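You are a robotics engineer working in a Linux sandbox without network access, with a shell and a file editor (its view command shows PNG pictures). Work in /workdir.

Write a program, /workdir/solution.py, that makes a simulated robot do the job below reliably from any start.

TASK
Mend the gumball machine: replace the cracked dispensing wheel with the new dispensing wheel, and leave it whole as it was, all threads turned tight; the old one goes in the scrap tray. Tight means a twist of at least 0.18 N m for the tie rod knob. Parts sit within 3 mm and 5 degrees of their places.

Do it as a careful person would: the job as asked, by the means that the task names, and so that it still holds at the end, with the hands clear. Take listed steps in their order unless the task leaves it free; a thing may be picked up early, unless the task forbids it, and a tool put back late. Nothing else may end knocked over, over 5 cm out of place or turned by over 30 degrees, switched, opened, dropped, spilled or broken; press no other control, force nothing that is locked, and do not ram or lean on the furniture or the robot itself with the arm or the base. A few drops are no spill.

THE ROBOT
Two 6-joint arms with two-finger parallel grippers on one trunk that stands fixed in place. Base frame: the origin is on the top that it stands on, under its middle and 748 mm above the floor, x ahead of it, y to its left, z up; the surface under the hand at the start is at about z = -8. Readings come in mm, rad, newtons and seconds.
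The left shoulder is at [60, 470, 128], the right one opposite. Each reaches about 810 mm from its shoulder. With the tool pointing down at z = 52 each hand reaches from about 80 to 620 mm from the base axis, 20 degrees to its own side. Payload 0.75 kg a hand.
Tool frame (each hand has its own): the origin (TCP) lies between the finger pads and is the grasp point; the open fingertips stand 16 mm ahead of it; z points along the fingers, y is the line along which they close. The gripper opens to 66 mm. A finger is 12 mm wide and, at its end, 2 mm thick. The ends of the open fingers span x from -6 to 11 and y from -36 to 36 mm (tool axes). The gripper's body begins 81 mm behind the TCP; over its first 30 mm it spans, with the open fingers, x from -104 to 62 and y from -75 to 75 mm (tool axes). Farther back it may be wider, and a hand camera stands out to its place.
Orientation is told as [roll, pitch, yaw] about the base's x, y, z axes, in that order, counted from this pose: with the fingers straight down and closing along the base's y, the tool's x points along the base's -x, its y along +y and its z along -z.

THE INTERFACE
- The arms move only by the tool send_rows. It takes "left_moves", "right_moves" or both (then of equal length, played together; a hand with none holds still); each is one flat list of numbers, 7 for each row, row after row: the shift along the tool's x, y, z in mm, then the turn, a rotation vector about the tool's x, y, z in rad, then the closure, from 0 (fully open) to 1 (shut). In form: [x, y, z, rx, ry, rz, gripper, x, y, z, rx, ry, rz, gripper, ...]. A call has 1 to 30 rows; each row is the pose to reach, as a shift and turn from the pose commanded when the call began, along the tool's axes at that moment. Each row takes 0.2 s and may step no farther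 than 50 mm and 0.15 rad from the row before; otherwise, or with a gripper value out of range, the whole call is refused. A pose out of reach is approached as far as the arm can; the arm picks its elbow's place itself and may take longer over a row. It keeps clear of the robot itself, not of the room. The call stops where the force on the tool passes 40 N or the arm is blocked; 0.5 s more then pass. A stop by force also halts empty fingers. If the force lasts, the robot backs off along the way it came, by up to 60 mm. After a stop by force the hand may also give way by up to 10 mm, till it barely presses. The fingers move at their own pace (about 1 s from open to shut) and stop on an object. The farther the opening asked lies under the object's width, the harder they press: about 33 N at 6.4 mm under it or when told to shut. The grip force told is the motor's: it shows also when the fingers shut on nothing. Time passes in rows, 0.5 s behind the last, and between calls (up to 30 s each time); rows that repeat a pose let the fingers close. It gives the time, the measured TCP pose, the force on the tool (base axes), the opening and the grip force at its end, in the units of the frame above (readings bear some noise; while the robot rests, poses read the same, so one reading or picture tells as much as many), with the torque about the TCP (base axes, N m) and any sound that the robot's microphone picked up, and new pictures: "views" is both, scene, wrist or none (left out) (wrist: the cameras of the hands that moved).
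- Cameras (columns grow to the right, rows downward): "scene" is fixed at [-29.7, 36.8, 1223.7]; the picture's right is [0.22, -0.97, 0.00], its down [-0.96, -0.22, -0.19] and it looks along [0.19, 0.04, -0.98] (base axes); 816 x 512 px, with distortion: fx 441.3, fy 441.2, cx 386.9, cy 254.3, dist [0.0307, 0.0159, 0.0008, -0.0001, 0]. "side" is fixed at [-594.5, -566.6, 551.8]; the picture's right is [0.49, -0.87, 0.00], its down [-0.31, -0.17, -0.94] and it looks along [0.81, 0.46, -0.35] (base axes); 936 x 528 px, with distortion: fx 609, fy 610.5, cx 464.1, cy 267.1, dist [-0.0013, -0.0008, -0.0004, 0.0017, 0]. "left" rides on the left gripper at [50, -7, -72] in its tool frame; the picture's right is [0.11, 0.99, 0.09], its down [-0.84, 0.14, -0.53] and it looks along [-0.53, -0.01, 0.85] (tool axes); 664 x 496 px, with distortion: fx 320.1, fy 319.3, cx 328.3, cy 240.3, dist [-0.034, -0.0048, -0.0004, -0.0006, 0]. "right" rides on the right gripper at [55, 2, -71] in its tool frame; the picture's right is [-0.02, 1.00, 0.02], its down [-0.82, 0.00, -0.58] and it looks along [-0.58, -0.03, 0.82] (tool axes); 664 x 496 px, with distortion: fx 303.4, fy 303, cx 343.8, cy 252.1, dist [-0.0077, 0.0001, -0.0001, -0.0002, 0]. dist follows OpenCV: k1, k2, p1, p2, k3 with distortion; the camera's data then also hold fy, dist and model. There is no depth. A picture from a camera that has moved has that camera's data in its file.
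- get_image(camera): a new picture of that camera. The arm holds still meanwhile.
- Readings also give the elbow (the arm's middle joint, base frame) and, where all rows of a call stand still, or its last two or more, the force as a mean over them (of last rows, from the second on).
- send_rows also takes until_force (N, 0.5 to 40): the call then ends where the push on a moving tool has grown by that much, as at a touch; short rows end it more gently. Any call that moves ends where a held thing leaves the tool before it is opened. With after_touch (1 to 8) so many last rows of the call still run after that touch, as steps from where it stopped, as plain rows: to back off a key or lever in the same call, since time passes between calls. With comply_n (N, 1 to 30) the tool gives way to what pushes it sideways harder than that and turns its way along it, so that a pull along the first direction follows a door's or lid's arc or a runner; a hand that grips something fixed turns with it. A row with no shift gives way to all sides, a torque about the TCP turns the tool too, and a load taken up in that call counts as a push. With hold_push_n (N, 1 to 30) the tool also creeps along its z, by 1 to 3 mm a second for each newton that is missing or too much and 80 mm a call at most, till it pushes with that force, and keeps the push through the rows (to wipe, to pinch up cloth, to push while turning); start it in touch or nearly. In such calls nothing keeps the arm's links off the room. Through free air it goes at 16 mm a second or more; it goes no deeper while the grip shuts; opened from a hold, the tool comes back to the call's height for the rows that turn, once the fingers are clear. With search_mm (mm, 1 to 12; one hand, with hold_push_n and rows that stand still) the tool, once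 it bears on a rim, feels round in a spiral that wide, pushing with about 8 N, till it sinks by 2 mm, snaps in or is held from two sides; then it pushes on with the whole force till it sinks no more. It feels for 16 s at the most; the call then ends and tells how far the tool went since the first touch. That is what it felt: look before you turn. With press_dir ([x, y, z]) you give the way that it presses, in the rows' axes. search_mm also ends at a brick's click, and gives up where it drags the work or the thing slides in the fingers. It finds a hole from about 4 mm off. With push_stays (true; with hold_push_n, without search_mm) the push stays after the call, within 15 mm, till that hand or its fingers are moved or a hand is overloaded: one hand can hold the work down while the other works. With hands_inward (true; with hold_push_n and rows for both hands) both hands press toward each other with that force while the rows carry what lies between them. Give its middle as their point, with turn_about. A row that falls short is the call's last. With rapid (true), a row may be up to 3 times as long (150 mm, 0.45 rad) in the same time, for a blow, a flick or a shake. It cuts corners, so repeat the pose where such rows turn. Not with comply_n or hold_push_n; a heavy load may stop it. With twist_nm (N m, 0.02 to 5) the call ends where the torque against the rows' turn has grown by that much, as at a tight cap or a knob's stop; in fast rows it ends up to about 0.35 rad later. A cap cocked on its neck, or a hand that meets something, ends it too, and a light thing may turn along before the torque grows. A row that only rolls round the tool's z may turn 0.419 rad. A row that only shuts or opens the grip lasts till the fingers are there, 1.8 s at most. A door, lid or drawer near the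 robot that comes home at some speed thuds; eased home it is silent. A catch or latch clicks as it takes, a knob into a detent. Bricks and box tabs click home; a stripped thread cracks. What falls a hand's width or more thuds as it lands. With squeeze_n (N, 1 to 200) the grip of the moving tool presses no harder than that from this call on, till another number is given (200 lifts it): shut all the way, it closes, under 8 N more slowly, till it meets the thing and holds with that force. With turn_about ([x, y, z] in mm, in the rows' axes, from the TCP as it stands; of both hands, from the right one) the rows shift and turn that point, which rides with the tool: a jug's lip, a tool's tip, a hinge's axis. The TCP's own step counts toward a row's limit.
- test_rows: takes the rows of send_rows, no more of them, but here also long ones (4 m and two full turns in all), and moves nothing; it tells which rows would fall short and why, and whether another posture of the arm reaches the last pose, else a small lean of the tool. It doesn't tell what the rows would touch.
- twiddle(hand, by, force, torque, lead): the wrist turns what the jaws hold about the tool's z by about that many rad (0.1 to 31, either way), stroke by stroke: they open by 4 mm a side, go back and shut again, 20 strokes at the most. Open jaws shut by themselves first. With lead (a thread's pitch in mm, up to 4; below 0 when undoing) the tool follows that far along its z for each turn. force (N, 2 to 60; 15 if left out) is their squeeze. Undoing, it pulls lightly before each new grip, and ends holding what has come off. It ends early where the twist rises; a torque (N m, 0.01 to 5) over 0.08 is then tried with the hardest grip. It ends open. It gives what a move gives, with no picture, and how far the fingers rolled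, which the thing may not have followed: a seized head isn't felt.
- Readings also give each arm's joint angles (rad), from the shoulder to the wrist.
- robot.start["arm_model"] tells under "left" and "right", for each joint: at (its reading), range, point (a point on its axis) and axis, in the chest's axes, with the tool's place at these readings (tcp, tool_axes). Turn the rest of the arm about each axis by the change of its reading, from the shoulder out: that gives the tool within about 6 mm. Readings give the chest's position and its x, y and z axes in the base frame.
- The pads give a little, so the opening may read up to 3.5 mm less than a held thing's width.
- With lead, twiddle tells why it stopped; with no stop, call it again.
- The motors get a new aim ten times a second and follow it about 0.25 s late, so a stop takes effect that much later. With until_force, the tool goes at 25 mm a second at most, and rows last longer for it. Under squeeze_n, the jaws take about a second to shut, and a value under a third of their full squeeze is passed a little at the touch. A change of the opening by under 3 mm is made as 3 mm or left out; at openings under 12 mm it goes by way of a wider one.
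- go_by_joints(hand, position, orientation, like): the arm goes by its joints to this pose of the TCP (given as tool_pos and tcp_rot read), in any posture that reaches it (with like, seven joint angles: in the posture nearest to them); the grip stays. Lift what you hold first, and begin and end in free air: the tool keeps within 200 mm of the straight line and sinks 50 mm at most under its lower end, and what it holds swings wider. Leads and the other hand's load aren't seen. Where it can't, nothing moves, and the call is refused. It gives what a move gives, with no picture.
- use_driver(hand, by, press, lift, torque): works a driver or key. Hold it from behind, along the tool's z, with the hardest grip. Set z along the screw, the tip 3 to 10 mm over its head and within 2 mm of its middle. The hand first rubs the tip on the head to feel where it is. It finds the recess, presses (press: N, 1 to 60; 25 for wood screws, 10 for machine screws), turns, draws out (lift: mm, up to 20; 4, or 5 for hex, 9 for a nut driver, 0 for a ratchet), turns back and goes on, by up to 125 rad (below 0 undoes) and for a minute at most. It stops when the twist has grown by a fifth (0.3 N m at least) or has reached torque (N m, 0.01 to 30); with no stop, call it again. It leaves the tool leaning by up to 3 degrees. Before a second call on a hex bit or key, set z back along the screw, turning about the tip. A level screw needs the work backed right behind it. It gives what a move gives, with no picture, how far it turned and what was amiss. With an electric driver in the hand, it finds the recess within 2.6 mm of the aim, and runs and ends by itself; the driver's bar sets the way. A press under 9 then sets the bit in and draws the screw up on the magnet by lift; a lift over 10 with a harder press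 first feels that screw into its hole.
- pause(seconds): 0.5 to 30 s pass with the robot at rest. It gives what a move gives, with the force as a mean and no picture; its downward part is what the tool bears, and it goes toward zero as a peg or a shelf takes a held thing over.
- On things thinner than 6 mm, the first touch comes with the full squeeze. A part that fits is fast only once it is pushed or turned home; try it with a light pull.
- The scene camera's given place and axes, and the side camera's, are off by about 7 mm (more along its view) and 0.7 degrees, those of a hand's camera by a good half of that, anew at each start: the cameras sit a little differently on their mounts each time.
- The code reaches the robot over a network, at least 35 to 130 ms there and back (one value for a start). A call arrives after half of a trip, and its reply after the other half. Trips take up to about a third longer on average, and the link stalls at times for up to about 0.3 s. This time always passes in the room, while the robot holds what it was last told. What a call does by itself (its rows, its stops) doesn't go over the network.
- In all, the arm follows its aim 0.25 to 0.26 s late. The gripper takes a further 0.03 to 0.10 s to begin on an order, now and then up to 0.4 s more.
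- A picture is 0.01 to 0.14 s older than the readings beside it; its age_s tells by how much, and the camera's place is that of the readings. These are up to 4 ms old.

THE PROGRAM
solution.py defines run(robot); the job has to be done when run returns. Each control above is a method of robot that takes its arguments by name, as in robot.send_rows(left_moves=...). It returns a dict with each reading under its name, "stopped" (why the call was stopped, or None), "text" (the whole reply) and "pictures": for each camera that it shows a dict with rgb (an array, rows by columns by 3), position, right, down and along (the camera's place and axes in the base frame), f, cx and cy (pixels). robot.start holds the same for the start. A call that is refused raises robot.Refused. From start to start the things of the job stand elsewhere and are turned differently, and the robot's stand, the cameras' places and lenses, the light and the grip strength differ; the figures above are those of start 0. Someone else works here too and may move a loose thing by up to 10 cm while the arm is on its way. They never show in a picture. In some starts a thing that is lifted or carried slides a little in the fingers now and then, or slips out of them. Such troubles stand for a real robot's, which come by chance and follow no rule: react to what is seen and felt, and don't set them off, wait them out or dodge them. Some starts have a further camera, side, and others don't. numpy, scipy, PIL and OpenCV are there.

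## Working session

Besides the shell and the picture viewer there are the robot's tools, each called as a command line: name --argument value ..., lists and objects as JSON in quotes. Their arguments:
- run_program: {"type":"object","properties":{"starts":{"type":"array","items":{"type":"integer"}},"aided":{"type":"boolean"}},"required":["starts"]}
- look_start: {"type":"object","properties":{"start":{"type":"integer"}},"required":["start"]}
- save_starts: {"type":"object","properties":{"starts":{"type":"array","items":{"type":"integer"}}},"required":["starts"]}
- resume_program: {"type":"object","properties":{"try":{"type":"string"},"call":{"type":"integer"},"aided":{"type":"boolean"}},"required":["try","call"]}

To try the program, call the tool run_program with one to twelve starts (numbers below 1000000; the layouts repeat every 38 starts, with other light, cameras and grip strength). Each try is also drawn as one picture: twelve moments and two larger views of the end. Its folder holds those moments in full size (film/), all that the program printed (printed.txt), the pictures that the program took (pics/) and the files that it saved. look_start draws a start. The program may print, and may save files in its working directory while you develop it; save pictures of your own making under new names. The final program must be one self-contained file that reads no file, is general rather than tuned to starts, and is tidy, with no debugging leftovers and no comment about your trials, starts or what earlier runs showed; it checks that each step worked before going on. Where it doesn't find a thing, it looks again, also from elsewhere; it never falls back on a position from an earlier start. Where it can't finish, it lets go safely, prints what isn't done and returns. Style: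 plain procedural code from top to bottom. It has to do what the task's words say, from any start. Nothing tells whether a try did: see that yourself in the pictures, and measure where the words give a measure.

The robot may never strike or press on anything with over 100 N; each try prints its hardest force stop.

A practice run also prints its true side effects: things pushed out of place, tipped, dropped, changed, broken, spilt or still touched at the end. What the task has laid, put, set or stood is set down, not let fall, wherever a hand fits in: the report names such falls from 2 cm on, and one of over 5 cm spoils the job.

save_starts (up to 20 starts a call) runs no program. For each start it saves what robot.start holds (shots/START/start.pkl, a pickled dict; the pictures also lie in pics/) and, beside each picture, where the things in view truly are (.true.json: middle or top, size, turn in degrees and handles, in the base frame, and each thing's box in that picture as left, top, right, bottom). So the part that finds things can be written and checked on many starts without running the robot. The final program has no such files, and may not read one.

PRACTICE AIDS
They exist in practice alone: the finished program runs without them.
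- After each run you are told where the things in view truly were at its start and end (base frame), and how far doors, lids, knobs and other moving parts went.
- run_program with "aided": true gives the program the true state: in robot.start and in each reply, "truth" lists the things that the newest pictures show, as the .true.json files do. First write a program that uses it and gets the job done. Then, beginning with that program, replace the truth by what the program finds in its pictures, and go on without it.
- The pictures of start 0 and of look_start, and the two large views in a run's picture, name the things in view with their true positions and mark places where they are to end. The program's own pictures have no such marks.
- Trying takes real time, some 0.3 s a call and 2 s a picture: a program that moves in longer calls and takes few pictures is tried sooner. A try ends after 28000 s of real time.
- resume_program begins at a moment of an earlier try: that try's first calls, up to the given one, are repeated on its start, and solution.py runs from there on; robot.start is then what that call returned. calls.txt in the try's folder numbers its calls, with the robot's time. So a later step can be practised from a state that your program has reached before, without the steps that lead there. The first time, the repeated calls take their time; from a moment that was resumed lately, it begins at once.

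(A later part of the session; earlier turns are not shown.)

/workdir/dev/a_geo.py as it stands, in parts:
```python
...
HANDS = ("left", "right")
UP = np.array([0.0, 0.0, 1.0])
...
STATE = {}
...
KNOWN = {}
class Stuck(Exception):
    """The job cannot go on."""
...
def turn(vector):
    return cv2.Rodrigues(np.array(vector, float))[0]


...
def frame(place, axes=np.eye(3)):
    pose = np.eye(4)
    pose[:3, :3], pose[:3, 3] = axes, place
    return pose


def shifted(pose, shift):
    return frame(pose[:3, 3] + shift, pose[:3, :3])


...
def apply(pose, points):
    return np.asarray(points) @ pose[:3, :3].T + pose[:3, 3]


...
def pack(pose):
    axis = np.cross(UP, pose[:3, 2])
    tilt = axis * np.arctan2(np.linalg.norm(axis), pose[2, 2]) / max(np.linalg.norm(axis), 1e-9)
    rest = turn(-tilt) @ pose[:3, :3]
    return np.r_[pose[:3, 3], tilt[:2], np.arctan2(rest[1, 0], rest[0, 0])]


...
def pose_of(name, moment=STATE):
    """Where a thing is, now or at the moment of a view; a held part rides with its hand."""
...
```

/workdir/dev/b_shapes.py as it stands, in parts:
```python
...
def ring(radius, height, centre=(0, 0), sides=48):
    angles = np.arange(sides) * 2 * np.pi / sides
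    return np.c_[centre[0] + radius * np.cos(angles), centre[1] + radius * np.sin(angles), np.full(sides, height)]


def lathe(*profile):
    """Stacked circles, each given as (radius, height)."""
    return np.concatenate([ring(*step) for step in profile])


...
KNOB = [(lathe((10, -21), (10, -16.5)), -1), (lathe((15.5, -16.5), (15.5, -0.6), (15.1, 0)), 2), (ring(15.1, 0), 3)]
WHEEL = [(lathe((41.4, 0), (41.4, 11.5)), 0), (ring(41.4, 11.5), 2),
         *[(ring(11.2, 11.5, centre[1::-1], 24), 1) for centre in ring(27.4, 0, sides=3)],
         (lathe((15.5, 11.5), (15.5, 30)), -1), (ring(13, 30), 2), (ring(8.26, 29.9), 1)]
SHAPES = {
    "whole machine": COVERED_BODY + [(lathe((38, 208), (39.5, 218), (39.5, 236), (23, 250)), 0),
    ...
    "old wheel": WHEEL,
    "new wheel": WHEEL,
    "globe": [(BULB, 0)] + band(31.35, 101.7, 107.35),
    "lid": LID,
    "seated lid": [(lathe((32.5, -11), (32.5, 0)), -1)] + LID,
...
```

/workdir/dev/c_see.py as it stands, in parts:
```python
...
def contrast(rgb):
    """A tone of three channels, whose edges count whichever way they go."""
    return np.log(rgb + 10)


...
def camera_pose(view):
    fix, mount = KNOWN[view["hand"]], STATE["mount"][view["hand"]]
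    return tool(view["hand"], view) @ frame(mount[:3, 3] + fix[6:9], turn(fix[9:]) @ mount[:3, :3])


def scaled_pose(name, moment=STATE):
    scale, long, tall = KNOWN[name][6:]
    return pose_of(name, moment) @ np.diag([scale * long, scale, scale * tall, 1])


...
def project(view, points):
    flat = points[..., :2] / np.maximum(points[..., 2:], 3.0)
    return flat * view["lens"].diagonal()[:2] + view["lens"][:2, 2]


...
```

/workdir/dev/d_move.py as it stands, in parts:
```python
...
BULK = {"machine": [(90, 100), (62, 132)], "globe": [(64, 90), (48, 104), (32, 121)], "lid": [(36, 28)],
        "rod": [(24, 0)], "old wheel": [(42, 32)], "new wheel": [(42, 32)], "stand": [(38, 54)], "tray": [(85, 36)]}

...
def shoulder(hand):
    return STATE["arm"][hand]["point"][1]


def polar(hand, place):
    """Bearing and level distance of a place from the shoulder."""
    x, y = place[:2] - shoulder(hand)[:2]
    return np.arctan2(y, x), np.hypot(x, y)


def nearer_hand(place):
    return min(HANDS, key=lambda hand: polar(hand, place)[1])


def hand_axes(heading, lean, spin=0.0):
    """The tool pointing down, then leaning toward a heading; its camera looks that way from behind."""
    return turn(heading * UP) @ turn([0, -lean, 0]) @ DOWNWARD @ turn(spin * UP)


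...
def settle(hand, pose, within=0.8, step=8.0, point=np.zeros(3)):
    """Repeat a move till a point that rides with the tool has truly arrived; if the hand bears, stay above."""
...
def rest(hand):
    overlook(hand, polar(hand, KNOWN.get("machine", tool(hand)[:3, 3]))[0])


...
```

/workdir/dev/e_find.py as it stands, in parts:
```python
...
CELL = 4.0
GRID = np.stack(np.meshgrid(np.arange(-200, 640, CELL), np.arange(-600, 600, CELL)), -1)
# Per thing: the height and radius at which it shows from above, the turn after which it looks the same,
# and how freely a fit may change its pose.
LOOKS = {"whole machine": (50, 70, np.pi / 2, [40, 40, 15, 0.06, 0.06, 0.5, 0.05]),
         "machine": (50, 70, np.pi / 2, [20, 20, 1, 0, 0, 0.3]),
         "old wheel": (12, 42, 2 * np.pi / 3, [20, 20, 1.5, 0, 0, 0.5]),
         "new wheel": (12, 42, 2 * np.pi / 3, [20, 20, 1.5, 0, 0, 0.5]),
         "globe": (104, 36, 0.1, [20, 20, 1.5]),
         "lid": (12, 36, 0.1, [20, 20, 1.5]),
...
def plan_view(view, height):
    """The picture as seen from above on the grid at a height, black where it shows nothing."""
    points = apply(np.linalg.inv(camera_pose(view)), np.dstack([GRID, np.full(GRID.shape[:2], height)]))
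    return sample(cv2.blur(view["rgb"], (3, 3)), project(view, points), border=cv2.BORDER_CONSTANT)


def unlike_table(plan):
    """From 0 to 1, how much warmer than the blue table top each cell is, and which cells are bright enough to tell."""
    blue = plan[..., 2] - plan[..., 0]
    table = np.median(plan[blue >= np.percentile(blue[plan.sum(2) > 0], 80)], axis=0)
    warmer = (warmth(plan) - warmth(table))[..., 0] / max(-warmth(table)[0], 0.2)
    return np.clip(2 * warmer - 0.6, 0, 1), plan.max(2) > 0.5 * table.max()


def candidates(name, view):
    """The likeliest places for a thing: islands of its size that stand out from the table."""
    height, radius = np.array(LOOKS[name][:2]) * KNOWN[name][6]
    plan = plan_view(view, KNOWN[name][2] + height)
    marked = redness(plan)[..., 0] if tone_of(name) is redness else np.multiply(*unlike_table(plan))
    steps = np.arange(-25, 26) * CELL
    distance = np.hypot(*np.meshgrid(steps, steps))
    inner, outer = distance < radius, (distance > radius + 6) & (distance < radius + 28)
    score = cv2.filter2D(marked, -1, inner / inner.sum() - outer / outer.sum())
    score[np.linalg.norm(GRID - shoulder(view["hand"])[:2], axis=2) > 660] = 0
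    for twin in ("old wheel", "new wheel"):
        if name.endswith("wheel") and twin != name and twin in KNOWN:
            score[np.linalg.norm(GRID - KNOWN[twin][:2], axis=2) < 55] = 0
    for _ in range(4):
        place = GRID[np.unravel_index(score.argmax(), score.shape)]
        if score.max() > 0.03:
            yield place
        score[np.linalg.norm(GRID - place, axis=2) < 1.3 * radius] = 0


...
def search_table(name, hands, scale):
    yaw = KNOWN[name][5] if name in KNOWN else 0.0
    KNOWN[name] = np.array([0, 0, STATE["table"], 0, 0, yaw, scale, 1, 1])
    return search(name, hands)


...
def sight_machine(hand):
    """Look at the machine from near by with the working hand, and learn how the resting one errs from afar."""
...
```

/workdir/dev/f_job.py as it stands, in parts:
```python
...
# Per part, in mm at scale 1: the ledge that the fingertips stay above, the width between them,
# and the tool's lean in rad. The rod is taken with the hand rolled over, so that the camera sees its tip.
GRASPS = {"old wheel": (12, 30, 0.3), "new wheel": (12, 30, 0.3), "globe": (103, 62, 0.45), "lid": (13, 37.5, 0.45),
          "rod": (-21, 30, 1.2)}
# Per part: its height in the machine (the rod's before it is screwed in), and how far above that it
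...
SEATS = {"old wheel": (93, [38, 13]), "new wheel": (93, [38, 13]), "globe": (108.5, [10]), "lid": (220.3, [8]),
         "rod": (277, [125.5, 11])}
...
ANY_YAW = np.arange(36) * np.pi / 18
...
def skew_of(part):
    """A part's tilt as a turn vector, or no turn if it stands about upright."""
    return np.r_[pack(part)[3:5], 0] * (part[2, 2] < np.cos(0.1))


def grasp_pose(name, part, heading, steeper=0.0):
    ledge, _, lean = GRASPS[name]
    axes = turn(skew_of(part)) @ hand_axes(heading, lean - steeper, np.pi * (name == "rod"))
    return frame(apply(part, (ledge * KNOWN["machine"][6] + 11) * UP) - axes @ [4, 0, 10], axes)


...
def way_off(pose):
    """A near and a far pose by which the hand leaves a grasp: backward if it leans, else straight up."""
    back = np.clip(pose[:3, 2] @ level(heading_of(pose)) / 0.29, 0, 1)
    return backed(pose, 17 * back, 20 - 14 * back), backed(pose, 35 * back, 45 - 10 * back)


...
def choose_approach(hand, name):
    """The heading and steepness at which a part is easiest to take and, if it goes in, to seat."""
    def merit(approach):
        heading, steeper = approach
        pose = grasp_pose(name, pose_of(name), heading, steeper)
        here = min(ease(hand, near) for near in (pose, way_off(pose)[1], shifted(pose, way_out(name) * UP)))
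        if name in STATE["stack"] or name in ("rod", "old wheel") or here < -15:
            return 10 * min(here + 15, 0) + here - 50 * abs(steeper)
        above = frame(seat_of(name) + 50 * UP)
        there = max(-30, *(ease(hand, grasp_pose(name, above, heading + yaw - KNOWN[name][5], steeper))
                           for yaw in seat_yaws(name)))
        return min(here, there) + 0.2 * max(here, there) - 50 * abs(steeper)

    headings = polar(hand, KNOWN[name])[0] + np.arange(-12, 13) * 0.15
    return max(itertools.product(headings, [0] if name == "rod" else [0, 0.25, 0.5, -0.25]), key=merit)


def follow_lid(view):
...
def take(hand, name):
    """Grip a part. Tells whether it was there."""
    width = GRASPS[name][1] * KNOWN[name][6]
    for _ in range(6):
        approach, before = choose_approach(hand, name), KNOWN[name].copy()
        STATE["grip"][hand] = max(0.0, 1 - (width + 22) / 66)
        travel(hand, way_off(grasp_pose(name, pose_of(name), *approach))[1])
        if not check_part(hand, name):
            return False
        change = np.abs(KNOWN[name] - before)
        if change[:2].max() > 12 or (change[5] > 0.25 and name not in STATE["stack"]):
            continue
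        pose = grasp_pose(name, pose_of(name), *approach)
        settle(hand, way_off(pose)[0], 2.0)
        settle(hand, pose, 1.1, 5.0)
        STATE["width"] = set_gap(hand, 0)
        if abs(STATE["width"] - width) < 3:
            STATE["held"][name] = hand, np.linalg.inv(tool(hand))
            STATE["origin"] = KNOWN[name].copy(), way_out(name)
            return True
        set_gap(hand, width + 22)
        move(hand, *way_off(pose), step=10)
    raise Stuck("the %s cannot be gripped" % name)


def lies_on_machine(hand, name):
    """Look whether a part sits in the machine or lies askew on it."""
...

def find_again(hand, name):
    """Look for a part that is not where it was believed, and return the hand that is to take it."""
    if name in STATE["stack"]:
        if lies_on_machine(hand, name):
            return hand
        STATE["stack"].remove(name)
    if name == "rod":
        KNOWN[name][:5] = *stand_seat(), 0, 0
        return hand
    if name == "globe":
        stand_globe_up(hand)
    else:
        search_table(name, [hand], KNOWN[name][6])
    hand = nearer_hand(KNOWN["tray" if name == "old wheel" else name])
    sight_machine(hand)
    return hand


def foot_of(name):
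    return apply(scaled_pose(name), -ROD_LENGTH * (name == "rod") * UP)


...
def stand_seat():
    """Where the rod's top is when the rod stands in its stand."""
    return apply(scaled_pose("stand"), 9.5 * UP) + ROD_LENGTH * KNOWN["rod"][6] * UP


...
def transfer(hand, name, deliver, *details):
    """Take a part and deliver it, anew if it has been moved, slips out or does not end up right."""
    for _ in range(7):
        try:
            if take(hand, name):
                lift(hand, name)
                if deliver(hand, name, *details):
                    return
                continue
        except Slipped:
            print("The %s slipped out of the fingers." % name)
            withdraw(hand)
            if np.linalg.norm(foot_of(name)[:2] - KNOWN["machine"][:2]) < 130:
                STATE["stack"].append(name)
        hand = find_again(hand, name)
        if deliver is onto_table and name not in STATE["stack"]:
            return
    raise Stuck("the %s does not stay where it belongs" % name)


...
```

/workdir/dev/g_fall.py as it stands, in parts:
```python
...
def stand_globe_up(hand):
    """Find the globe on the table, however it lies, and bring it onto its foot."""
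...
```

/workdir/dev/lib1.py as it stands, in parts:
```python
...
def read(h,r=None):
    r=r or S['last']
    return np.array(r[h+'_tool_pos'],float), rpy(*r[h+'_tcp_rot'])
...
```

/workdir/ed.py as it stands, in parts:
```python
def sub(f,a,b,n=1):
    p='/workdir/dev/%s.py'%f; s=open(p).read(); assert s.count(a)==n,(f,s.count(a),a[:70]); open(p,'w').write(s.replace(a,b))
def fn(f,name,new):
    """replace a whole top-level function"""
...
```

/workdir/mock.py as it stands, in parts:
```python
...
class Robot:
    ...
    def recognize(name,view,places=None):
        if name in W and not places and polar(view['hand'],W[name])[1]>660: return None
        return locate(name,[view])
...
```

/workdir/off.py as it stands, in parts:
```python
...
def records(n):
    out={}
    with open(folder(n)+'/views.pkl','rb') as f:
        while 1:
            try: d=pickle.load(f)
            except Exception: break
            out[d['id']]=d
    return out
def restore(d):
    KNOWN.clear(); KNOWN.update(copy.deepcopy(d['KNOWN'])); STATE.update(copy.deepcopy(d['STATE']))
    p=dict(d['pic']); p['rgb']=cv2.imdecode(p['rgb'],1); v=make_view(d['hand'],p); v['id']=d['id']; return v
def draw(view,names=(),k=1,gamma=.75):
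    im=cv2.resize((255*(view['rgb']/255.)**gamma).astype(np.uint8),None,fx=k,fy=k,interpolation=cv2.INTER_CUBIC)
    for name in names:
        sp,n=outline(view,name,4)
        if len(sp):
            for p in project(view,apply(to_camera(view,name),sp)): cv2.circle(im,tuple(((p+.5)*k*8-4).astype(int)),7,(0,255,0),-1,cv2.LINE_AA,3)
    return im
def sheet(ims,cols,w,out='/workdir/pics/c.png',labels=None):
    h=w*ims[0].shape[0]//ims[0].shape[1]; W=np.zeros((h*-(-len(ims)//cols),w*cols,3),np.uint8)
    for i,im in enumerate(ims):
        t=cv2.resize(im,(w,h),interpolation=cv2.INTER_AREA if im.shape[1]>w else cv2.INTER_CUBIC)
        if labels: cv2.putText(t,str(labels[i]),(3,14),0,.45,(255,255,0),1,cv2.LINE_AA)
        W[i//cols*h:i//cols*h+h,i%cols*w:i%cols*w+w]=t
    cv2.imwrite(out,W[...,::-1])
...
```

```bash
cd /workdir && cat resume.py build.sh dev/z_debug.py dev/drop2.py; cat dev/body.py | head -30; cat off.py; cat mont.py
```

```text
# resume.py RUN id body : builds solution.py (debug) whose mend() restores the snapshot of picture call id and runs dev/body.py's trial()
import sys,pickle,base64,subprocess,zlib
import off
d=off.records(sys.argv[1])[int(sys.argv[2])]
S=dict(d['STATE']); S.pop('reading'); S.pop('joints')
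blob=base64.b64encode(zlib.compress(pickle.dumps((d['KNOWN'],S)))).decode()
open('/workdir/dev/xr.py','w').write(open('/workdir/dev/%s.py'%sys.argv[3]).read()+'''

def mend(todo):
    import base64, zlib
    K, S = _pickle.loads(zlib.decompress(base64.b64decode("%s")))
    KNOWN.update(K); STATE.update(S); _D["calls"] = %d
    trial(todo)


_make_view = make_view


def run(robot):
    KNOWN.clear()
    r = _Robot(robot)
    STATE.update(robot=r, mount={}, held={}, stack=[], phase=0.0, grip=dict.fromkeys(HANDS, 0.0), lead={hand: np.zeros(6) for hand in HANDS}, squint={hand: np.zeros(2) for hand in HANDS})
    start = dict(robot.start)
    try:
        import base64, zlib
        STATE["arm"] = _pickle.loads(zlib.decompress(base64.b64decode("%s")))[1]["arm"]
        note(start)
        mend([""] * 6)
    except Exception:
        _log(_tb.format_exc()); print("CRASH", _tb.format_exc()[-400:])
    _log("END")
'''%(blob,int(sys.argv[4]) if len(sys.argv)>4 else int(sys.argv[2]),blob))
subprocess.run(['/workdir/build.sh','debug','xr'])
#!/bin/bash
cd /workdir; cat dev/a_geo.py dev/b_shapes.py dev/c_see.py dev/d_move.py dev/e_find.py dev/g_fall.py dev/f_job.py > solution.py
[ -n "$1" ] && cat dev/z_debug.py >> solution.py
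[ -n "$2" ] && cat dev/$2.py >> solution.py
python3 -m py_compile solution.py && wc -l solution.py


# ================================================================ DEBUG (dev builds only)
import pickle as _pickle, traceback as _tb, copy as _copy, time as _time
np.set_printoptions(precision=2, suppress=True, linewidth=220)
_D = {"depth": 0, "n": 0, "truth": {}, "calls": 0, "quiet": 0}
_TRUE = {"old wheel": "cracked dispensing wheel", "new wheel": "new dispensing wheel", "globe": "machine globe", "lid": "machine lid", "rod": "tie rod knob", "tray": "scrap tray"}
_MID = {"old wheel": 16.4, "new wheel": 16.4, "globe": 60.5, "lid": 14, "rod": -77, "tray": 17}


def _log(*a):
    with open("log.txt", "a") as f:
        print("%6.1f #%d" % (STATE.get("reading", {}).get("clock", 0), _D["calls"]), "  " * _D["depth"], *a, file=f)


def _short(x):
    if isinstance(x, dict):
        return "sight(%.2f n%d)" % (x.get("agreement", -1), x["count"]) if "pairs" in x else "v%s" % x.get("id") if "rgb" in x else "{}"
    if isinstance(x, np.ndarray) and x.shape == (4, 4):
        return "P%s h%.2f l%.2f" % (x[:3, 3].round(1), heading_of(x), np.arccos(np.clip(-x[2, 2], -1, 1)))
    if isinstance(x, (list, tuple)) and len(x) and isinstance(x[0], dict):
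        return ",".join(map(_short, x))
    if isinstance(x, float):
        return "%.2f" % x
    return "" if callable(x) or isinstance(x, (list, tuple)) or (isinstance(x, np.ndarray) and x.size > 9) else str(x)


def _versus(name):
    if name not in KNOWN:
        return ""
    p = np.r_[pack(pose_of(name)), KNOWN[name][6:]]; p[3:6] = np.degrees(p[3:6])
    t = _D["truth"].get(_TRUE.get(name))
    out = "[%.1f %.1f %.1f | %.1f %.1f %.1f | %.3f %.2f %.2f]" % tuple(p)
    if t:
        out += " ERR %s yaw %s tilt %s" % ((apply(scaled_pose(name), _MID[name] * UP) - t["centre"]).round(1), t["yaw"], t.get("tilt"))
    return out


def _wrap(fname, enter=True, thing=None, quiet=False):
    inner = globals()[fname]

    def outer(*a, **k):
        head = "%s(%s)" % (fname, " ".join(map(_short, a)))
        mute = _D["quiet"]
        if enter and not mute:
            _log(head)
        _D["depth"] += enter; _D["quiet"] += quiet
        try:
            r = inner(*a, **k)
        finally:
            _D["depth"] -= enter; _D["quiet"] -= quiet
        if not mute and (not enter or r is not None):
            _log(fname if enter else head, "->", _short(r), _versus(a[thing]) if thing is not None else _versus("machine") if fname == "watch_machine" else "")
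        return r
    globals()[fname] = outer


for _f in "calibrate search sight_machine sight_tray gauge_rod find_free_spot take find_again find_globe shift_globe stand_globe_up lift put transfer into_stand onto_table into_tray into_machine unscrew screw_in tighten rod_is_free lower_rod lower grip_knob travel settle".split():
    if _f in globals():
        _wrap(_f)
_fit_bands = fit_bands


def fit_bands(view, postures):
    score, p = _fit_bands(view, postures); t = _D["truth"].get("machine globe", {})
    _log("fit_bands v%s" % view["id"], p, "%.2f" % score, t.get("centre"), t.get("tilt"))
    return score, p


_wrap("watch_machine", False, None, True); _wrap("locate", False, 0); _wrap("recognize", False, 0, True); _wrap("lies_on_machine", False, 1, True)


def _snapshot():
    return _copy.deepcopy({"KNOWN": KNOWN, "STATE": {k: ({a: b for a, b in v.items() if a != "pictures"} if k == "reading" else v) for k, v in STATE.items() if k != "robot"}})


class _Robot:
    def __init__(self, robot):
        self.robot, self.start, self.Refused = robot, robot.start, robot.Refused

    def get_image(self, camera):
        r = self.robot.get_image(camera=camera); _D["calls"] += 1; _D["n"] += 1
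        _D["truth"] = {t["name"]: t for t in r.get("truth", [])}
        p = dict(r["pictures"][camera]); p["rgb"] = cv2.imencode(".jpg", np.ascontiguousarray(p["rgb"]), [1, 97, cv2.IMWRITE_JPEG_SAMPLING_FACTOR, cv2.IMWRITE_JPEG_SAMPLING_FACTOR_444])[1]
        with open("views.pkl", "ab") as f:
            _pickle.dump({"id": _D["calls"], "hand": camera, "pic": p, "truth": _D["truth"], **_snapshot()}, f)
        return r

    def send_rows(self, **k):
        r = self.robot.send_rows(**k); _D["calls"] += 1
        h = "left" if "left_moves" in k else "right"; note(r)
        extra = [l[:200] for l in r["text"].split("\n") if not l.startswith(("left_", "right_", "clock", "chest", "truth", "stops so far")) and "joints allow" not in l]
        _log(". %s n%d %s F%s T%s gap %.1f gf %.0f" % (h[0], len(k[h + "_moves"]) // 7, _short(tool(h)), r[h + "_ft_force"], r[h + "_torque"], r[h + "_finger_gap"], r[h + "_grasp_force"]), "!! %s" % extra if extra else "")
        return r


_shoot = shoot


def shoot(hand):
    v = _shoot(hand); v["id"] = _D["calls"]
    return v


_calibrate = calibrate


def calibrate():
    _calibrate()
    for h in HANDS:
        _log("CAL", h, KNOWN[h] * np.r_[[1e3] * 6, 1, 1, 1, [1e3] * 3])
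    _log("CAL machine", _versus("machine"), "lid", _versus("lid"))


_run = run


def run(robot):
    try:
        _run(_Robot(robot))
    except Exception:
        _log(_tb.format_exc()); print("CRASH", _tb.format_exc()[-400:])
    _log("END cpu %.0f" % _time.process_time())

_lift = lift
_DROP = {}


def lift(hand, name):
    _lift(hand, name)
    rng = _DROP.setdefault("rng", np.random.default_rng(int(abs(KNOWN["machine"][0]) * 100)))
    todo = _DROP.setdefault("todo", ["lid", "globe", "old wheel"][rng.choice([0, 1, 1, 2, 2]):])
    if name in todo:
        todo.remove(name)
        d = rng.uniform(8, 60)
        bearing = polar(hand, KNOWN["machine"])[0]
        move(hand, shifted(tool(hand), 30 * UP))
        move(hand, shifted(tool(hand), -d * level(bearing + rng.uniform(-1.0, 1.0))))
        _log("DROP", name, "%.0f" % np.linalg.norm(foot_of(name)[:2] - KNOWN["machine"][:2]))
        let_go_of(name)
        raise Slipped(name)
    if name == "new wheel":
        raise Stuck("enough")


def trial(todo):
    STATE["lead"] = {hand: np.zeros(6) for hand in HANDS}
    stand_globe_up("left")
    _log(_versus("globe"))
import pickle,sys,json,glob,time,copy
def src(*n):
    for f in n: exec(compile(open(f'/workdir/dev/{f}.py').read(),f,'exec'),globals())
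src('a_geo','b_shapes','c_see','d_move','e_find','g_fall','f_job')
np.set_printoptions(precision=2,suppress=True,linewidth=200)
U=np.r_[[1e3]*6,1,1,1,[1e3]*3]
def shot(s): return pickle.load(open(f'/workdir/shots/{s}/start.pkl','rb'))
def truths(s): return {t['name']:t for f in glob.glob(f'/workdir/shots/{s}/pics/*.true.json') for t in json.load(open(f))['things']}
def folder(n): return glob.glob('/workdir/runs/%03d_*'%n)[0] if isinstance(n,int) else '/workdir/runs/'+n
def records(n):
    out={}
    with open(folder(n)+'/views.pkl','rb') as f:
        while 1:
            try: d=pickle.load(f)
            except Exception: break
            out[d['id']]=d
    return out
def restore(d):
    KNOWN.clear(); KNOWN.update(copy.deepcopy(d['KNOWN'])); STATE.update(copy.deepcopy(d['STATE']))
    p=dict(d['pic']); p['rgb']=cv2.imdecode(p['rgb'],1); v=make_view(d['hand'],p); v['id']=d['id']; return v
def draw(view,names=(),k=1,gamma=.75):
    im=cv2.resize((255*(view['rgb']/255.)**gamma).astype(np.uint8),None,fx=k,fy=k,interpolation=cv2.INTER_CUBIC)
    for name in names:
        sp,n=outline(view,name,4)
        if len(sp):
            for p in project(view,apply(to_camera(view,name),sp)): cv2.circle(im,tuple(((p+.5)*k*8-4).astype(int)),7,(0,255,0),-1,cv2.LINE_AA,3)
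    return im
def sheet(ims,cols,w,out='/workdir/pics/c.png',labels=None):
    h=w*ims[0].shape[0]//ims[0].shape[1]; W=np.zeros((h*-(-len(ims)//cols),w*cols,3),np.uint8)
    for i,im in enumerate(ims):
        t=cv2.resize(im,(w,h),interpolation=cv2.INTER_AREA if im.shape[1]>w else cv2.INTER_CUBIC)
        if labels: cv2.putText(t,str(labels[i]),(3,14),0,.45,(255,255,0),1,cv2.LINE_AA)
        W[i//cols*h:i//cols*h+h,i%cols*w:i%cols*w+w]=t
    cv2.imwrite(out,W[...,::-1])
if __name__=='__main__':
    # off.py RUN cols width id[:name,name] ...
    R=records(int(sys.argv[1]) if sys.argv[1].isdigit() else sys.argv[1]); ims=[]
    for a in sys.argv[4:]:
        i,_,names=a.partition(':'); ims.append(draw(restore(R[int(i)]),[n.replace('_',' ') for n in names.split(',') if n]))
    sheet(ims,int(sys.argv[2]),int(sys.argv[3]),labels=sys.argv[4:])
import sys
from PIL import Image, ImageDraw
# usage: mont.py out cols width files...
out,cols,w=sys.argv[1],int(sys.argv[2]),int(sys.argv[3]); fs=sys.argv[4:]
h=w*3//4
W=Image.new('RGB',(w*cols,h*((len(fs)+cols-1)//cols)))
for i,f in enumerate(fs):
    box=None
    if ':' in f: f,b=f.split(':'); box=tuple(map(int,b.split(',')))
    im=Image.open(f).convert('RGB')
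    if box: im=im.crop(box)
    k=min(w/im.width,h/im.height)
    im=im.resize((int(im.width*k),int(im.height*k)),Image.LANCZOS)
    ImageDraw.Draw(im).text((2,2),f.replace('runs/','').replace('pics/',''),fill=(255,255,0))
    W.paste(im,((i%cols)*w,(i//cols)*h))
W.save(out)
```

```bash
cd /workdir && P=runs/036_start118/pics; python mont.py pics/c.png 3 520 $P/288_right.png $P/290_right.png $P/292_right.png $P/294_right.png $P/299_right.png $P/301_right.png
```

```text
(no output)
```

View /workdir/pics/c.png

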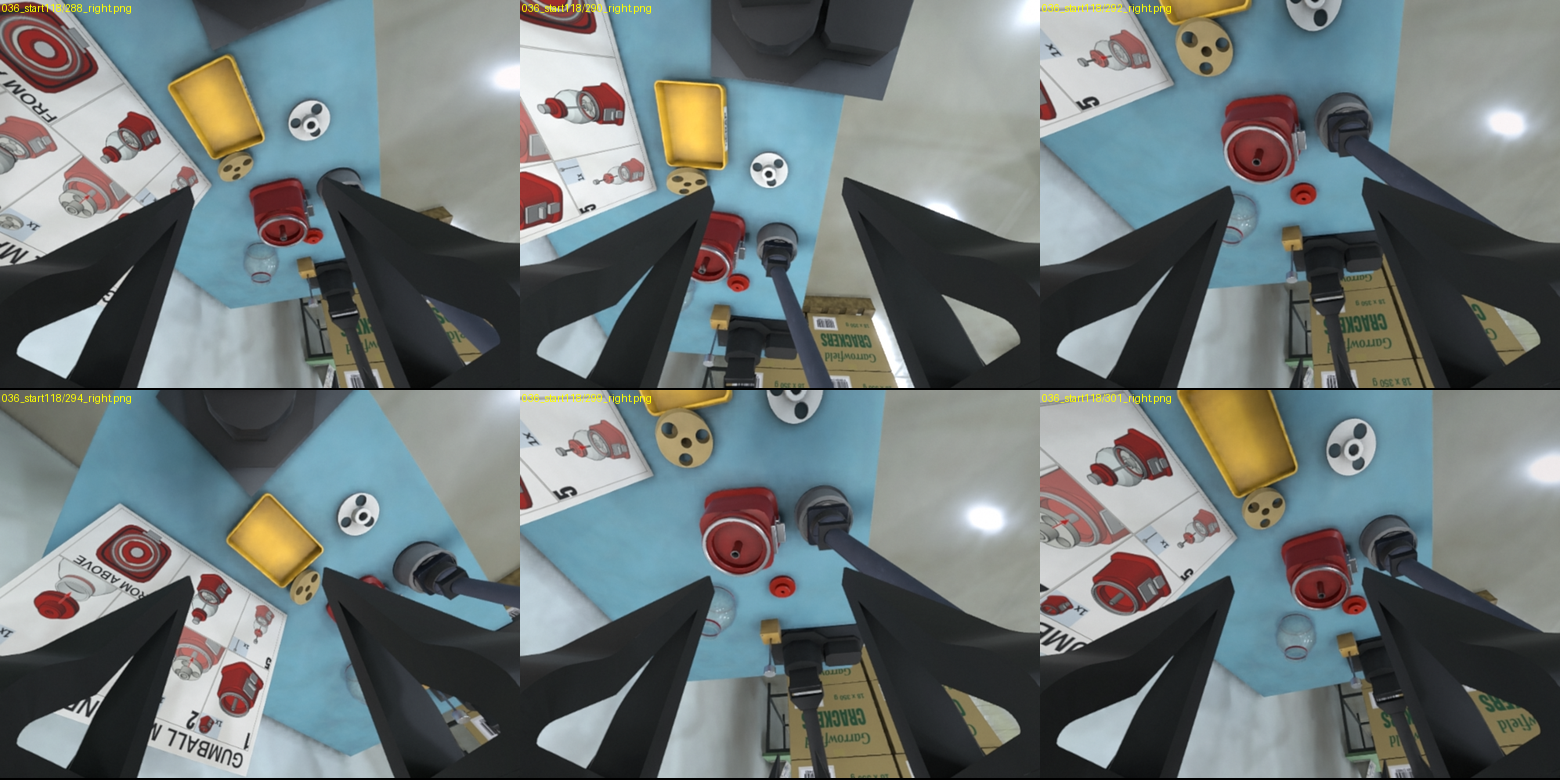

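```bash
cd /workdir; cat > flips.py <<'E'
import off,glob,os,numpy as np
for f in sorted(glob.glob('runs/03[0-5]_*')):
    n=os.path.basename(f)
    if not os.path.exists(f+'/views.pkl'): continue
    R=off.records(n); seen={}
    for i,d in R.items():
        for k in ('cracked dispensing wheel','machine lid','new dispensing wheel'):
            t=d['truth'].get(k)
            if t and (t.get('tilt') or 0)>60: seen.setdefault(k,[]).append((i,t['centre'],t['tilt']))
    for k,v in seen.items(): print(n,k,len(v),v[0],v[-1],np.round(d['KNOWN']['machine'][:3]))
E
python flips.py; python - <<'E'
import off
R=off.records('034_start43'); d=R[max(R)]
print(d['truth'])
E
```

```text
033_start42 cracked dispensing wheel 23 (320, [171.0, -129.0, 17.0], 144) (362, [171.0, -129.0, 17.0], 144) [158.   0.  -2.]
033_start47 machine lid 10 (199, [262.0, 216.0, 6.0], 180) (215, [262.0, 216.0, 6.0], 180) [202.  -3.  -6.]
034_start43 cracked dispensing wheel 23 (289, [266.0, -165.0, 11.0], 159) (333, [266.0, -165.0, 11.0], 159) [165. -25.  -7.]
034_start45 cracked dispensing wheel 23 (237, [136.0, -97.0, 11.0], 180) (280, [136.0, -97.0, 11.0], 180) [193.  52.  -4.]
{'new dispensing wheel': {'name': 'new dispensing wheel', 'centre': [30.0, -311.0, 7.0], 'size': [82.0, 82.0, 32.0], 'yaw': -4.0, 'tilt': 0, 'foot_top_z': [-9.0, 23.0]}, 'machine globe': {'name': 'machine globe', 'centre': [340.0, 113.0, 51.0], 'size': [124.0, 121.0, 120.0], 'yaw': 108.0, 'tilt': 0, 'foot_top_z': [-9.0, 111.0]}, 'machine lid': {'name': 'machine lid', 'centre': [303.0, 322.0, 5.0], 'size': [70.0, 70.0, 28.0], 'yaw': -22.0, 'tilt': 0, 'foot_top_z': [-9.0, 19.0]}, 'tie rod knob': {'name': 'tie rod knob', 'centre': [138.0, 297.0, 78.0], 'size': [31.0, 31.0, 152.0], 'yaw': 85.0, 'tilt': 0, 'foot_top_z': [2.0, 154.0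]}, 'cracked dispensing wheel': {'name': 'cracked dispensing wheel', 'centre': [266.0, -165.0, 11.0], 'size': [82.0, 82.0, 32.0], 'yaw': 150.0, 'tilt': 159, 'foot_top_z': [-23.0, 46.0]}, 'gum scrap': {'name': 'gum scrap', 'top': [229.0, -270.0, -5.0], 'size': [149.0, 107.0], 'yaw': -91.0}, 'machine leaflet': {'name': 'machine leaflet', 'centre': [433.0, -250.0, 125.0], 'size': [423.0, 194.0, 267.0], 'yaw': -75.0, 'tilt': 0, 'foot_top_z': [-9.0, 258.0]}, 'machine body': {'name': 'machine body', 'centre': [163.0, -26.0, 55.0], 'size': [146.0, 156.0, 128.0], 'yaw': -83.0, 'tilt': 0, 'foot_top_z': [-9.0, 120.0]}, 'scrap tray': {'name': 'scrap tray', 'centre': [229.0, -270.0, 8.0], 'size': [155.0, 113.0, 34.0], 'yaw': -91.0, 'tilt': 0, 'foot_top_z': [-9.0, 25.0]}}
```

```bash
cd /workdir && cat ed.py && cat > p12.py <<'E'
from ed import *
sub('b_shapes','''WHEEL = [(lathe((41.4, 0), (41.4, 11.5)), 0), (ring(41.4, 11.5), 2),
         *[(ring(11.2, 11.5, centre[1::-1], 24), 1) for centre in ring(27.4, 0, sides=3)],
         (lathe((15.5, 11.5), (15.5, 30)), -1), (ring(13, 30), 2), (ring(8.26, 29.9), 1)]
''','''DISC = [(lathe((41.4, 0), (41.4, 11.5)), 0), (ring(41.4, 11.5), 2),
        *[(ring(11.2, 11.5, centre[1::-1], 24), 1) for centre in ring(27.4, 0, sides=3)]]
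WHEEL = DISC + [(lathe((15.5, 11.5), (15.5, 30)), -1), (ring(13, 30), 2), (ring(8.26, 29.9), 1)]
''')
sub('b_shapes','''    "new wheel": WHEEL,
''','''    "new wheel": WHEEL,
    "overturned wheel": [(points + 20.5 * UP, mark) for points, mark in DISC] + [(ring(8.26, 32), 1)],
''')
sub('d_move','''"new wheel": [(42, 32)], "stand": [(38, 54)], "tray": [(85, 36)]}''','''"new wheel": [(42, 32)], "overturned wheel": [(42, 32)],
        "stand": [(38, 54)], "tray": [(85, 36)]}''')
sub('e_find','''         "globe": (104,''','''         "overturned wheel": (32, 42, 2 * np.pi / 3, [20, 20, 8, 0.4, 0.4, 0.5]),
         "globe": (104,''')
sub('e_find','''    for twin in ("old wheel", "new wheel"):
        if name.endswith("wheel") and twin != name and twin in KNOWN:
''','''    for twin in KNOWN:
        if name.endswith("wheel") and twin.endswith("wheel") and twin != name:
''')
E
python p12.py; cat > ov.py <<'E'
import sys,time
from off import *
N='overturned wheel'; ims=[];lab=[]
for run in ('033_start42','034_start43','034_start45'):
    R=records(run); k=0
    for i,d in R.items():
        t=d['truth'].get('cracked dispensing wheel')
        if not(t and t['tilt']>60): continue
        k+=1
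        if k>int(sys.argv[1]): break
        v=restore(d); KNOWN.pop('old wheel',None); v['stack']=STATE['stack']=[]
        KNOWN[N]=np.array([0,0,STATE['table'],0,0,0,KNOWN['machine'][6],1,1.])
        t0=time.time(); s=recognize(N,v)
        print(run,i,d['hand'],'%.1fs'%(time.time()-t0),s and '%.2f n%d'%(s['agreement'],s['count']),s and apply(scaled_pose(N),16*UP)-t['centre'],s and round(180-np.degrees(np.hypot(*KNOWN[N][3:5]))),t['tilt'])
        p=project(v,apply(np.linalg.inv(camera_pose(v)),t['centre'])).astype(int)*3
        im=np.pad(draw(v,[N] if s else [],3),((150,150),(150,150),(0,0)))
        p=np.clip(p,0,[im.shape[1]-300,im.shape[0]-300]); ims.append(im[p[1]:p[1]+300,p[0]:p[0]+300]); lab.append(i)
sheet(ims,int(sys.argv[1]),170,labels=lab)
E
python ov.py 9
```

```text
def sub(f,a,b,n=1):
    p='/workdir/dev/%s.py'%f; s=open(p).read(); assert s.count(a)==n,(f,s.count(a),a[:70]); open(p,'w').write(s.replace(a,b))
def fn(f,name,new):
    """replace a whole top-level function"""
    import re
    p='/workdir/dev/%s.py'%f; s=open(p).read()
    m=re.search(r'^def %s\(.*?(?=\n\n\n\S|\Z)'%name,s,re.S|re.M); assert m,name
    end=m.end(); new=new.strip('\n')
    if not new: s=s[:m.start()]+s[end+3:]
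    else: s=s[:m.start()]+new+('\n' if end==len(s) else '')+s[end:]
    open(p,'w').write(s)
033_start42 320 left 0.7s None None None 144
033_start42 322 right 0.7s None None None 144
033_start42 324 right 0.7s None None None 144
033_start42 325 right 0.7s None None None 144
033_start42 327 right 0.6s 0.64 n44 [-77.57 274.9   -5.59] 175 144
033_start42 329 right 0.6s 0.86 n114 [-0.68 -0.58  1.07] 144 144
033_start42 331 right 0.6s 0.69 n49 [-70.75 272.97  -5.4 ] 175 144
033_start42 333 right 0.6s 0.87 n115 [-0.9  -0.78  1.25] 144 144
033_start42 335 right 0.6s None None None 144
034_start43 289 left 0.6s 0.72 n32 [349.46 297.16  -8.37] 150 159
034_start43 291 right 0.6s 0.64 n76 [-38.7  235.71  -4.56] 168 159
034_start43 293 right 0.7s None None None 159
034_start43 295 right 0.6s 0.60 n24 [69.9  37.69 -4.78] 174 159
034_start43 297 right 0.6s None None None 159
034_start43 299 right 0.6s None None None 159
034_start43 301 right 0.6s None None None 159
034_start43 303 right 0.6s 0.64 n45 [-28.86 172.1   -6.18] 144 159
034_start43 305 right 0.6s 0.68 n44 [104.98 340.1    5.88] 180 159
034_start45 237 left 0.6s 0.70 n30 [282.94 286.59   8.52] 175 180
034_start45 239 right 0.7s None None None 180
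034_start45 241 right 0.7s None None None 180
034_start45 243 right 0.6s 0.95 n65 [-0.68  1.45  2.2 ] 180 180
034_start45 245 right 0.6s 0.92 n88 [-0.98  1.7   2.59] 179 180
034_start45 247 right 0.6s 0.91 n65 [-1.56  0.25  1.65] 180 180
034_start45 249 right 0.6s 0.94 n104 [-2.17  2.46  1.44] 180 180
034_start45 251 right 0.6s None None None 180
034_start45 253 right 0.6s 0.91 n96 [-2.06  1.05  1.66] 180 180
```

View /workdir/pics/c.png

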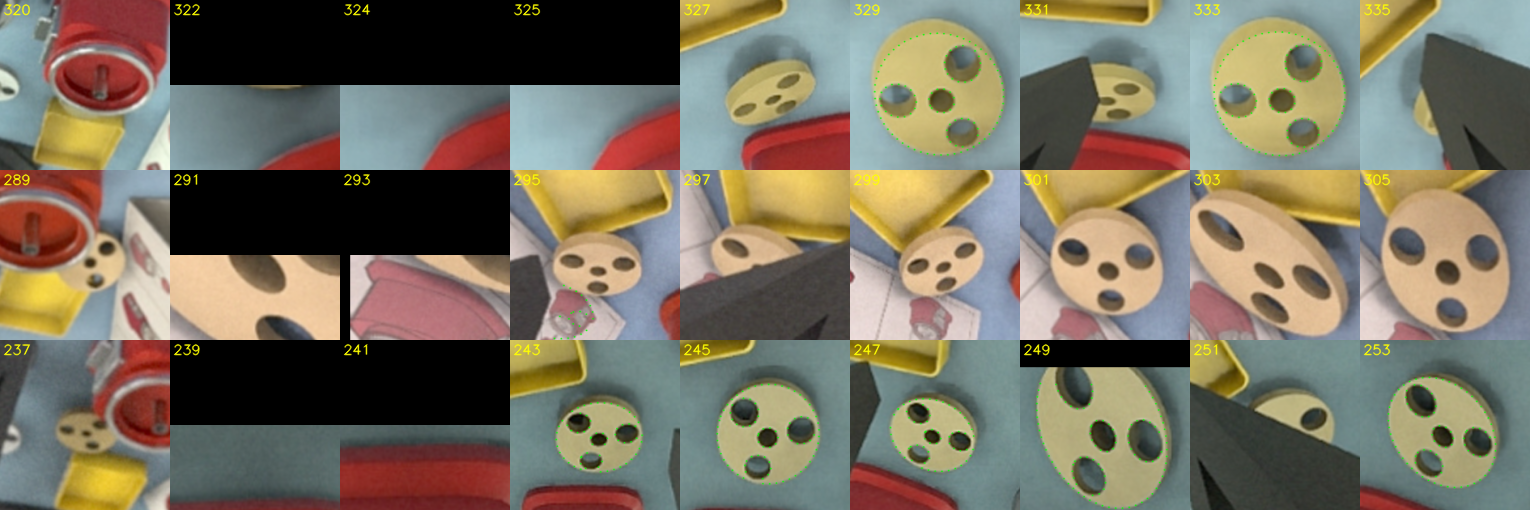

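```bash
cd /workdir && cat > circ.py <<'E'
import sys,time,os
from off import *
def roundness(plan, radius, width=6):
    steps = np.arange(-25, 26) * CELL
    offsets = steps + 1j * steps[:, None]
    dy, dx = np.gradient(contrast(plan), axis=(0, 1))
    doubled = ((dx + 1j * dy) ** 2).sum(2)
    doubled /= np.abs(doubled) + EPS
    rim = (np.abs(np.abs(offsets) - radius) < width) * np.exp(2j * np.angle(offsets))
    return sum(cv2.filter2D(part(doubled), -1, part(rim)) for part in (np.real, np.imag)) / np.abs(rim).sum()
def peaks(score,radius,n=8):
    for _ in range(n):
        place = GRID[np.unravel_index(score.argmax(), score.shape)]
        yield place,score.max()
        score[np.linalg.norm(GRID - place, axis=2) < 1.3 * radius] = 0
for f in sorted(glob.glob('runs/03[3-5]_*')):
    run=os.path.basename(f); R=records(run)
    for key,N in (('cracked dispensing wheel','old wheel'),('machine lid','lid')):
      out=[]
      for i,d in R.items():
        t=d['truth'].get(key)
        if not t or t['centre'][2]>60 or (N in d['KNOWN'] and np.abs(d['KNOWN'][N][:2]).max()>0): continue
        v=restore(d); name='overturned wheel' if t['tilt']>60 and N!='lid' else N
        KNOWN.pop(N,None); KNOWN[name]=np.array([0,0,STATE['table'],0,0,0,KNOWN['machine'][6],1,1.])
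        h,r=np.array(LOOKS[name][:2])*KNOWN[name][6]
        isl=[np.linalg.norm(p-t['centre'][:2])<25 for p in candidates(name,v)]
        res=[]
        for EPS in (.001,.004,.015):
            sc=roundness(plan_view(v,STATE['table']+h),r); sc[np.linalg.norm(GRID - shoulder(v["hand"])[:2], axis=2) > 660] = 0
            sc[np.linalg.norm(GRID-KNOWN['new wheel'][:2],axis=2)<55]=0
            c=[np.linalg.norm(p-t['centre'][:2])<25 for p,_ in peaks(sc,r)]
            res.append(str(c.index(True)) if any(c) else '-')
        out.append('%d%s:%s/%s'%(i,d['hand'][0],isl.index(True) if any(isl) else '-',''.join(res)))
        last=t
      if out: print(run,N,last['centre'],last['tilt'],'tray',KNOWN['tray'][:2].round(),' '.join(out))
E
python circ.py
```

```text
033_start42 old wheel [171.0, -129.0, 17.0] 144 tray [ 192. -269.] 327r:3/233 331r:-/545 335r:-/645 337r:-/112 341r:2/000 345r:3/000 347r:-/445 348l:-/--- 350l:-/--- 352l:-/--- 354l:-/--- 356l:-/--- 358l:-/--- 360l:-/---
033_start44 old wheel [108.0, -129.0, 11.0] 0 tray [ 220. -189.] 240r:1/111
033_start47 lid [262.0, 216.0, 6.0] 180 tray [ 204. -257.] 206l:0/000
033_start54 lid [107.0, 95.0, 11.0] 0 tray [ 220. -234.] 204l:0/000
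034_start43 old wheel [266.0, -165.0, 11.0] 159 tray [ 227. -268.] 295r:-/333 297r:-/--- 299r:-/001 303r:-/000 307r:-/000 309r:-/011 313r:-/111 315l:-/--- 319l:-/--- 323l:-/--- 325l:-/--- 327l:-/--6 329l:-/--- 331l:-/---
034_start45 old wheel [136.0, -97.0, 11.0] 180 tray [ 181. -235.] 243r:0/000 247r:0/000 251r:-/457 253r:1/100 257r:0/000 259r:0/000 261r:-/--- 262l:-/100 266l:-/100 268l:-/--- 272l:-/--- 274l:2/100 278l:3/000 280l:-/---
034_start49 old wheel [7.0, -122.0, 9.0] 0 tray [ 222. -327.] 253r:1/111
035_start95 lid [89.0, 133.0, 7.0] 0 tray [ 168. -269.] 193l:0/000
```

```bash
cd /workdir && cat > circ2.py <<'E'
exec(open('circ.py').read().split('for f in sorted')[0])
EPS=.002
def island(name,plan,radius):
    marked = np.multiply(*unlike_table(plan))
    steps = np.arange(-25, 26) * CELL
    distance = np.hypot(*np.meshgrid(steps, steps))
    inner, outer = distance < radius, (distance > radius + 6) & (distance < radius + 28)
    return cv2.filter2D(marked, -1, inner / inner.sum() - outer / outer.sum()), cv2.filter2D(marked, -1, inner / inner.sum())
new=[]
for f in sorted(glob.glob('runs/03[1-5]_*')):
    run=os.path.basename(f); R=records(run)
    for key,N in (('cracked dispensing wheel','old wheel'),('new dispensing wheel','new wheel')):
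      out=[]
      for i,d in R.items():
        t=d['truth'].get(key)
        if not t or t['centre'][2]>60 or N not in d['KNOWN'] or np.abs(d['KNOWN'][N][:2]).max()>0: continue
        v=restore(d); name='overturned wheel' if t['tilt']>60 and N!='lid' else N
        KNOWN.pop(N,None); KNOWN[name]=np.array([0,0,STATE['table'],0,0,0,KNOWN['machine'][6],1,1.])
        h,r=np.array(LOOKS[name][:2])*KNOWN[name][6]
        plan=plan_view(v,STATE['table']+h); a,inn=island(name,plan,r); b=roundness(plan,r); res=[]
        for sc in (a,a+2*b,a+4*b,b,b*inn,(a+4*b)*inn):
            sc=sc.copy(); sc[np.linalg.norm(GRID - shoulder(v["hand"])[:2], axis=2) > 660] = 0
            if N=='old wheel': sc[np.linalg.norm(GRID-KNOWN['new wheel'][:2],axis=2)<55]=0
            c=[np.linalg.norm(p-t['centre'][:2])<25 for p,_ in peaks(sc,r)]
            res.append(str(c.index(True)) if any(c) else '-')
        out.append('%d%s:%s'%(i,d['hand'][0],''.join(res)))
      if out and N=='old wheel': print(run,' '.join(o for o in out if 'r:' in o))
      elif out: new+=[o.split(':')[1] for o in out]
import collections; print(collections.Counter(new))
E
python circ2.py
```

```text
033_start42 327r:311343 331r:-444-- 335r:---4-- 337r:411111 341r:200000 345r:300010 347r:-544--
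033_start44 240r:111111
034_start43 295r:-22342 297r:------ 299r:-10010 303r:600000 307r:-00001 309r:-00011 313r:621121
034_start45 243r:000000 247r:000000 251r:-644-- 253r:100000 257r:000010 259r:000010 261r:------
034_start49 253r:111111
Counter({'000000': 24, '000010': 11, '000110': 7, '000011': 4, '000111': 4, '000121': 2, '------': 1, '111221': 1, '0017--': 1, '000020': 1})
```

```bash
cd /workdir && cat > p13.py <<'E'
from ed import *
sub('e_find','''def candidates(name, view):''','''def roundness(plan, radius):
    """Per cell, how well the edges at a radius round it follow a circle."""
    dy, dx = np.gradient(contrast(plan), axis=(0, 1))
    edges = ((dx + 1j * dy) ** 2).sum(2)
    edges /= np.abs(edges) + 0.002
    rim = (np.abs(np.abs(OFFSETS) - radius) < 6) * np.exp(2j * np.angle(OFFSETS))
    return sum(cv2.filter2D(part(edges), -1, part(rim)) for part in (np.real, np.imag)) / np.abs(rim).sum()


def candidates(name, view):''')
sub('e_find','''    steps = np.arange(-25, 26) * CELL
    distance = np.hypot(*np.meshgrid(steps, steps))
''','''    distance = np.abs(OFFSETS)
''')
sub('e_find','''np.arange(-600, 600, CELL)), -1)
''','''np.arange(-600, 600, CELL)), -1)
OFFSETS = CELL * np.add.outer(1j * np.arange(-25, 26), np.arange(-25, 26))
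''')
sub('e_find','''    score[np.linalg.norm(GRID - shoulder(view["hand"])[:2], axis=2) > 660] = 0
    for twin in KNOWN:
        if name.endswith("wheel") and twin.endswith("wheel") and twin != name:
            score[np.linalg.norm(GRID - KNOWN[twin][:2], axis=2) < 55] = 0
''','''    if name.endswith("wheel"):
        score += 4 * roundness(plan, radius)
        for twin in KNOWN:
            if twin.endswith("wheel") and twin != name:
                score[np.linalg.norm(GRID - KNOWN[twin][:2], axis=2) < 55] = 0
    score[np.linalg.norm(GRID - shoulder(view["hand"])[:2], axis=2) > 660] = 0
''')
sub('f_job','''sees its tip.
GRASPS =''','''sees its tip.
# The old wheel, if it has fallen on its hub, is taken between a pocket and the far rim.
GRASPS =''')
sub('f_job','''"rod": (-21, 30, 1.2)}''','''"rod": (-21, 30, 1.2), "overturned wheel": (19, 58.5, 0.15)}
SCRAP = ("old wheel", "overturned wheel")''')
sub('f_job','''    ledge, _, lean = GRASPS[name]
    axes = turn(skew_of(part)) @ hand_axes(heading, lean - steeper, np.pi * (name == "rod"))
    return frame(apply(part, (ledge * KNOWN["machine"][6] + 11) * UP) - axes @ [4, 0, 10], axes)
''','''    (ledge, _, lean), scale = GRASPS[name], KNOWN["machine"][6]
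    axes = turn(skew_of(part)) @ hand_axes(heading, lean - steeper, np.pi * (name == "rod"))
    aside = 12 * scale * np.cos(3 * (heading - pack(part)[5])) * (name == "overturned wheel")
    return frame(apply(part, (ledge * scale + 11) * UP) - axes @ [4, aside, 10], axes)
''')
sub('f_job','''name in ("rod", "old wheel") or''','''name in ("rod", *SCRAP) or''')
sub('f_job','''    headings = polar(hand, KNOWN[name])[0] + np.arange(-12, 13) * 0.15
''','''    headings = polar(hand, KNOWN[name])[0] + np.arange(-12, 13) * 0.15
    if name == "overturned wheel":
        headings = KNOWN[name][5] + ANY_YAW[::6]
''')
sub('f_job','''        settle(hand, way_off(pose)[0], 2.0)
''','''        above = shifted(pose, 16 * pose_of(name)[:3, 2])
        settle(hand, above if name == "overturned wheel" else way_off(pose)[0], 2.0)
''')
fn('f_job','find_again','''
def find_again(hand, name):
    """Look for a part that is not where it was believed. Returns the hand that is to take it, and its name now."""
    if name in STATE["stack"]:
        if lies_on_machine(hand, name):
            return hand, name
        STATE["stack"].remove(name)
    if name == "rod":
        KNOWN[name][:5] = *stand_seat(), 0, 0
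        return hand, name
    if name == "globe":
        stand_globe_up(hand)
    elif name in SCRAP:
        name = find_scrap(hand, name)
    else:
        search_table(name, [hand], KNOWN[name][6])
    hand = nearer_hand(KNOWN["tray" if name in SCRAP else name])
    sight_machine(hand)
    return hand, name
''')
sub('f_job','''def find_again(hand, name):''','''def find_scrap(hand, name):
    """Search for the old wheel either way up, and return its name as it lies."""
    scale = KNOWN.pop(name)[6]
    for lying in SCRAP:
        with contextlib.suppress(Stuck):
            search_table(lying, [hand], scale)
            return lying
    raise Stuck("the old wheel is nowhere to be seen")


def find_again(hand, name):''')
sub('f_job','''            if np.linalg.norm(foot_of(name)[:2] - KNOWN["machine"][:2]) < 130:''','''            if name in SEATS and np.linalg.norm(foot_of(name)[:2] - KNOWN["machine"][:2]) < 130:''')
sub('f_job','''        hand = find_again(hand, name)''','''        hand, name = find_again(hand, name)''')
sub('z_debug','''_TRUE = {''','''_TRUE = {"overturned wheel": "cracked dispensing wheel", ''')
sub('z_debug','''_MID = {''','''_MID = {"overturned wheel": 16, ''')
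E
python p13.py; cat > dev/body2.py <<'E'


def trial(todo):
    STATE["lead"] = {hand: np.zeros(6) for hand in HANDS}
    KNOWN.pop("old wheel", None)
    search_table("overturned wheel", ["right"], KNOWN["machine"][6])
    sight_machine("right")
    transfer("right", "overturned wheel", into_tray)
    rest("right")
E
python resume.py 033_start42 327 body2; sed -n 325,329p runs/033_start42/calls.txt
```

```text
1821 solution.py
325 471.8 s get_image
326 474.9 s send_rows
327 475.0 s get_image
328 478.4 s send_rows
329 478.5 s get_image
```

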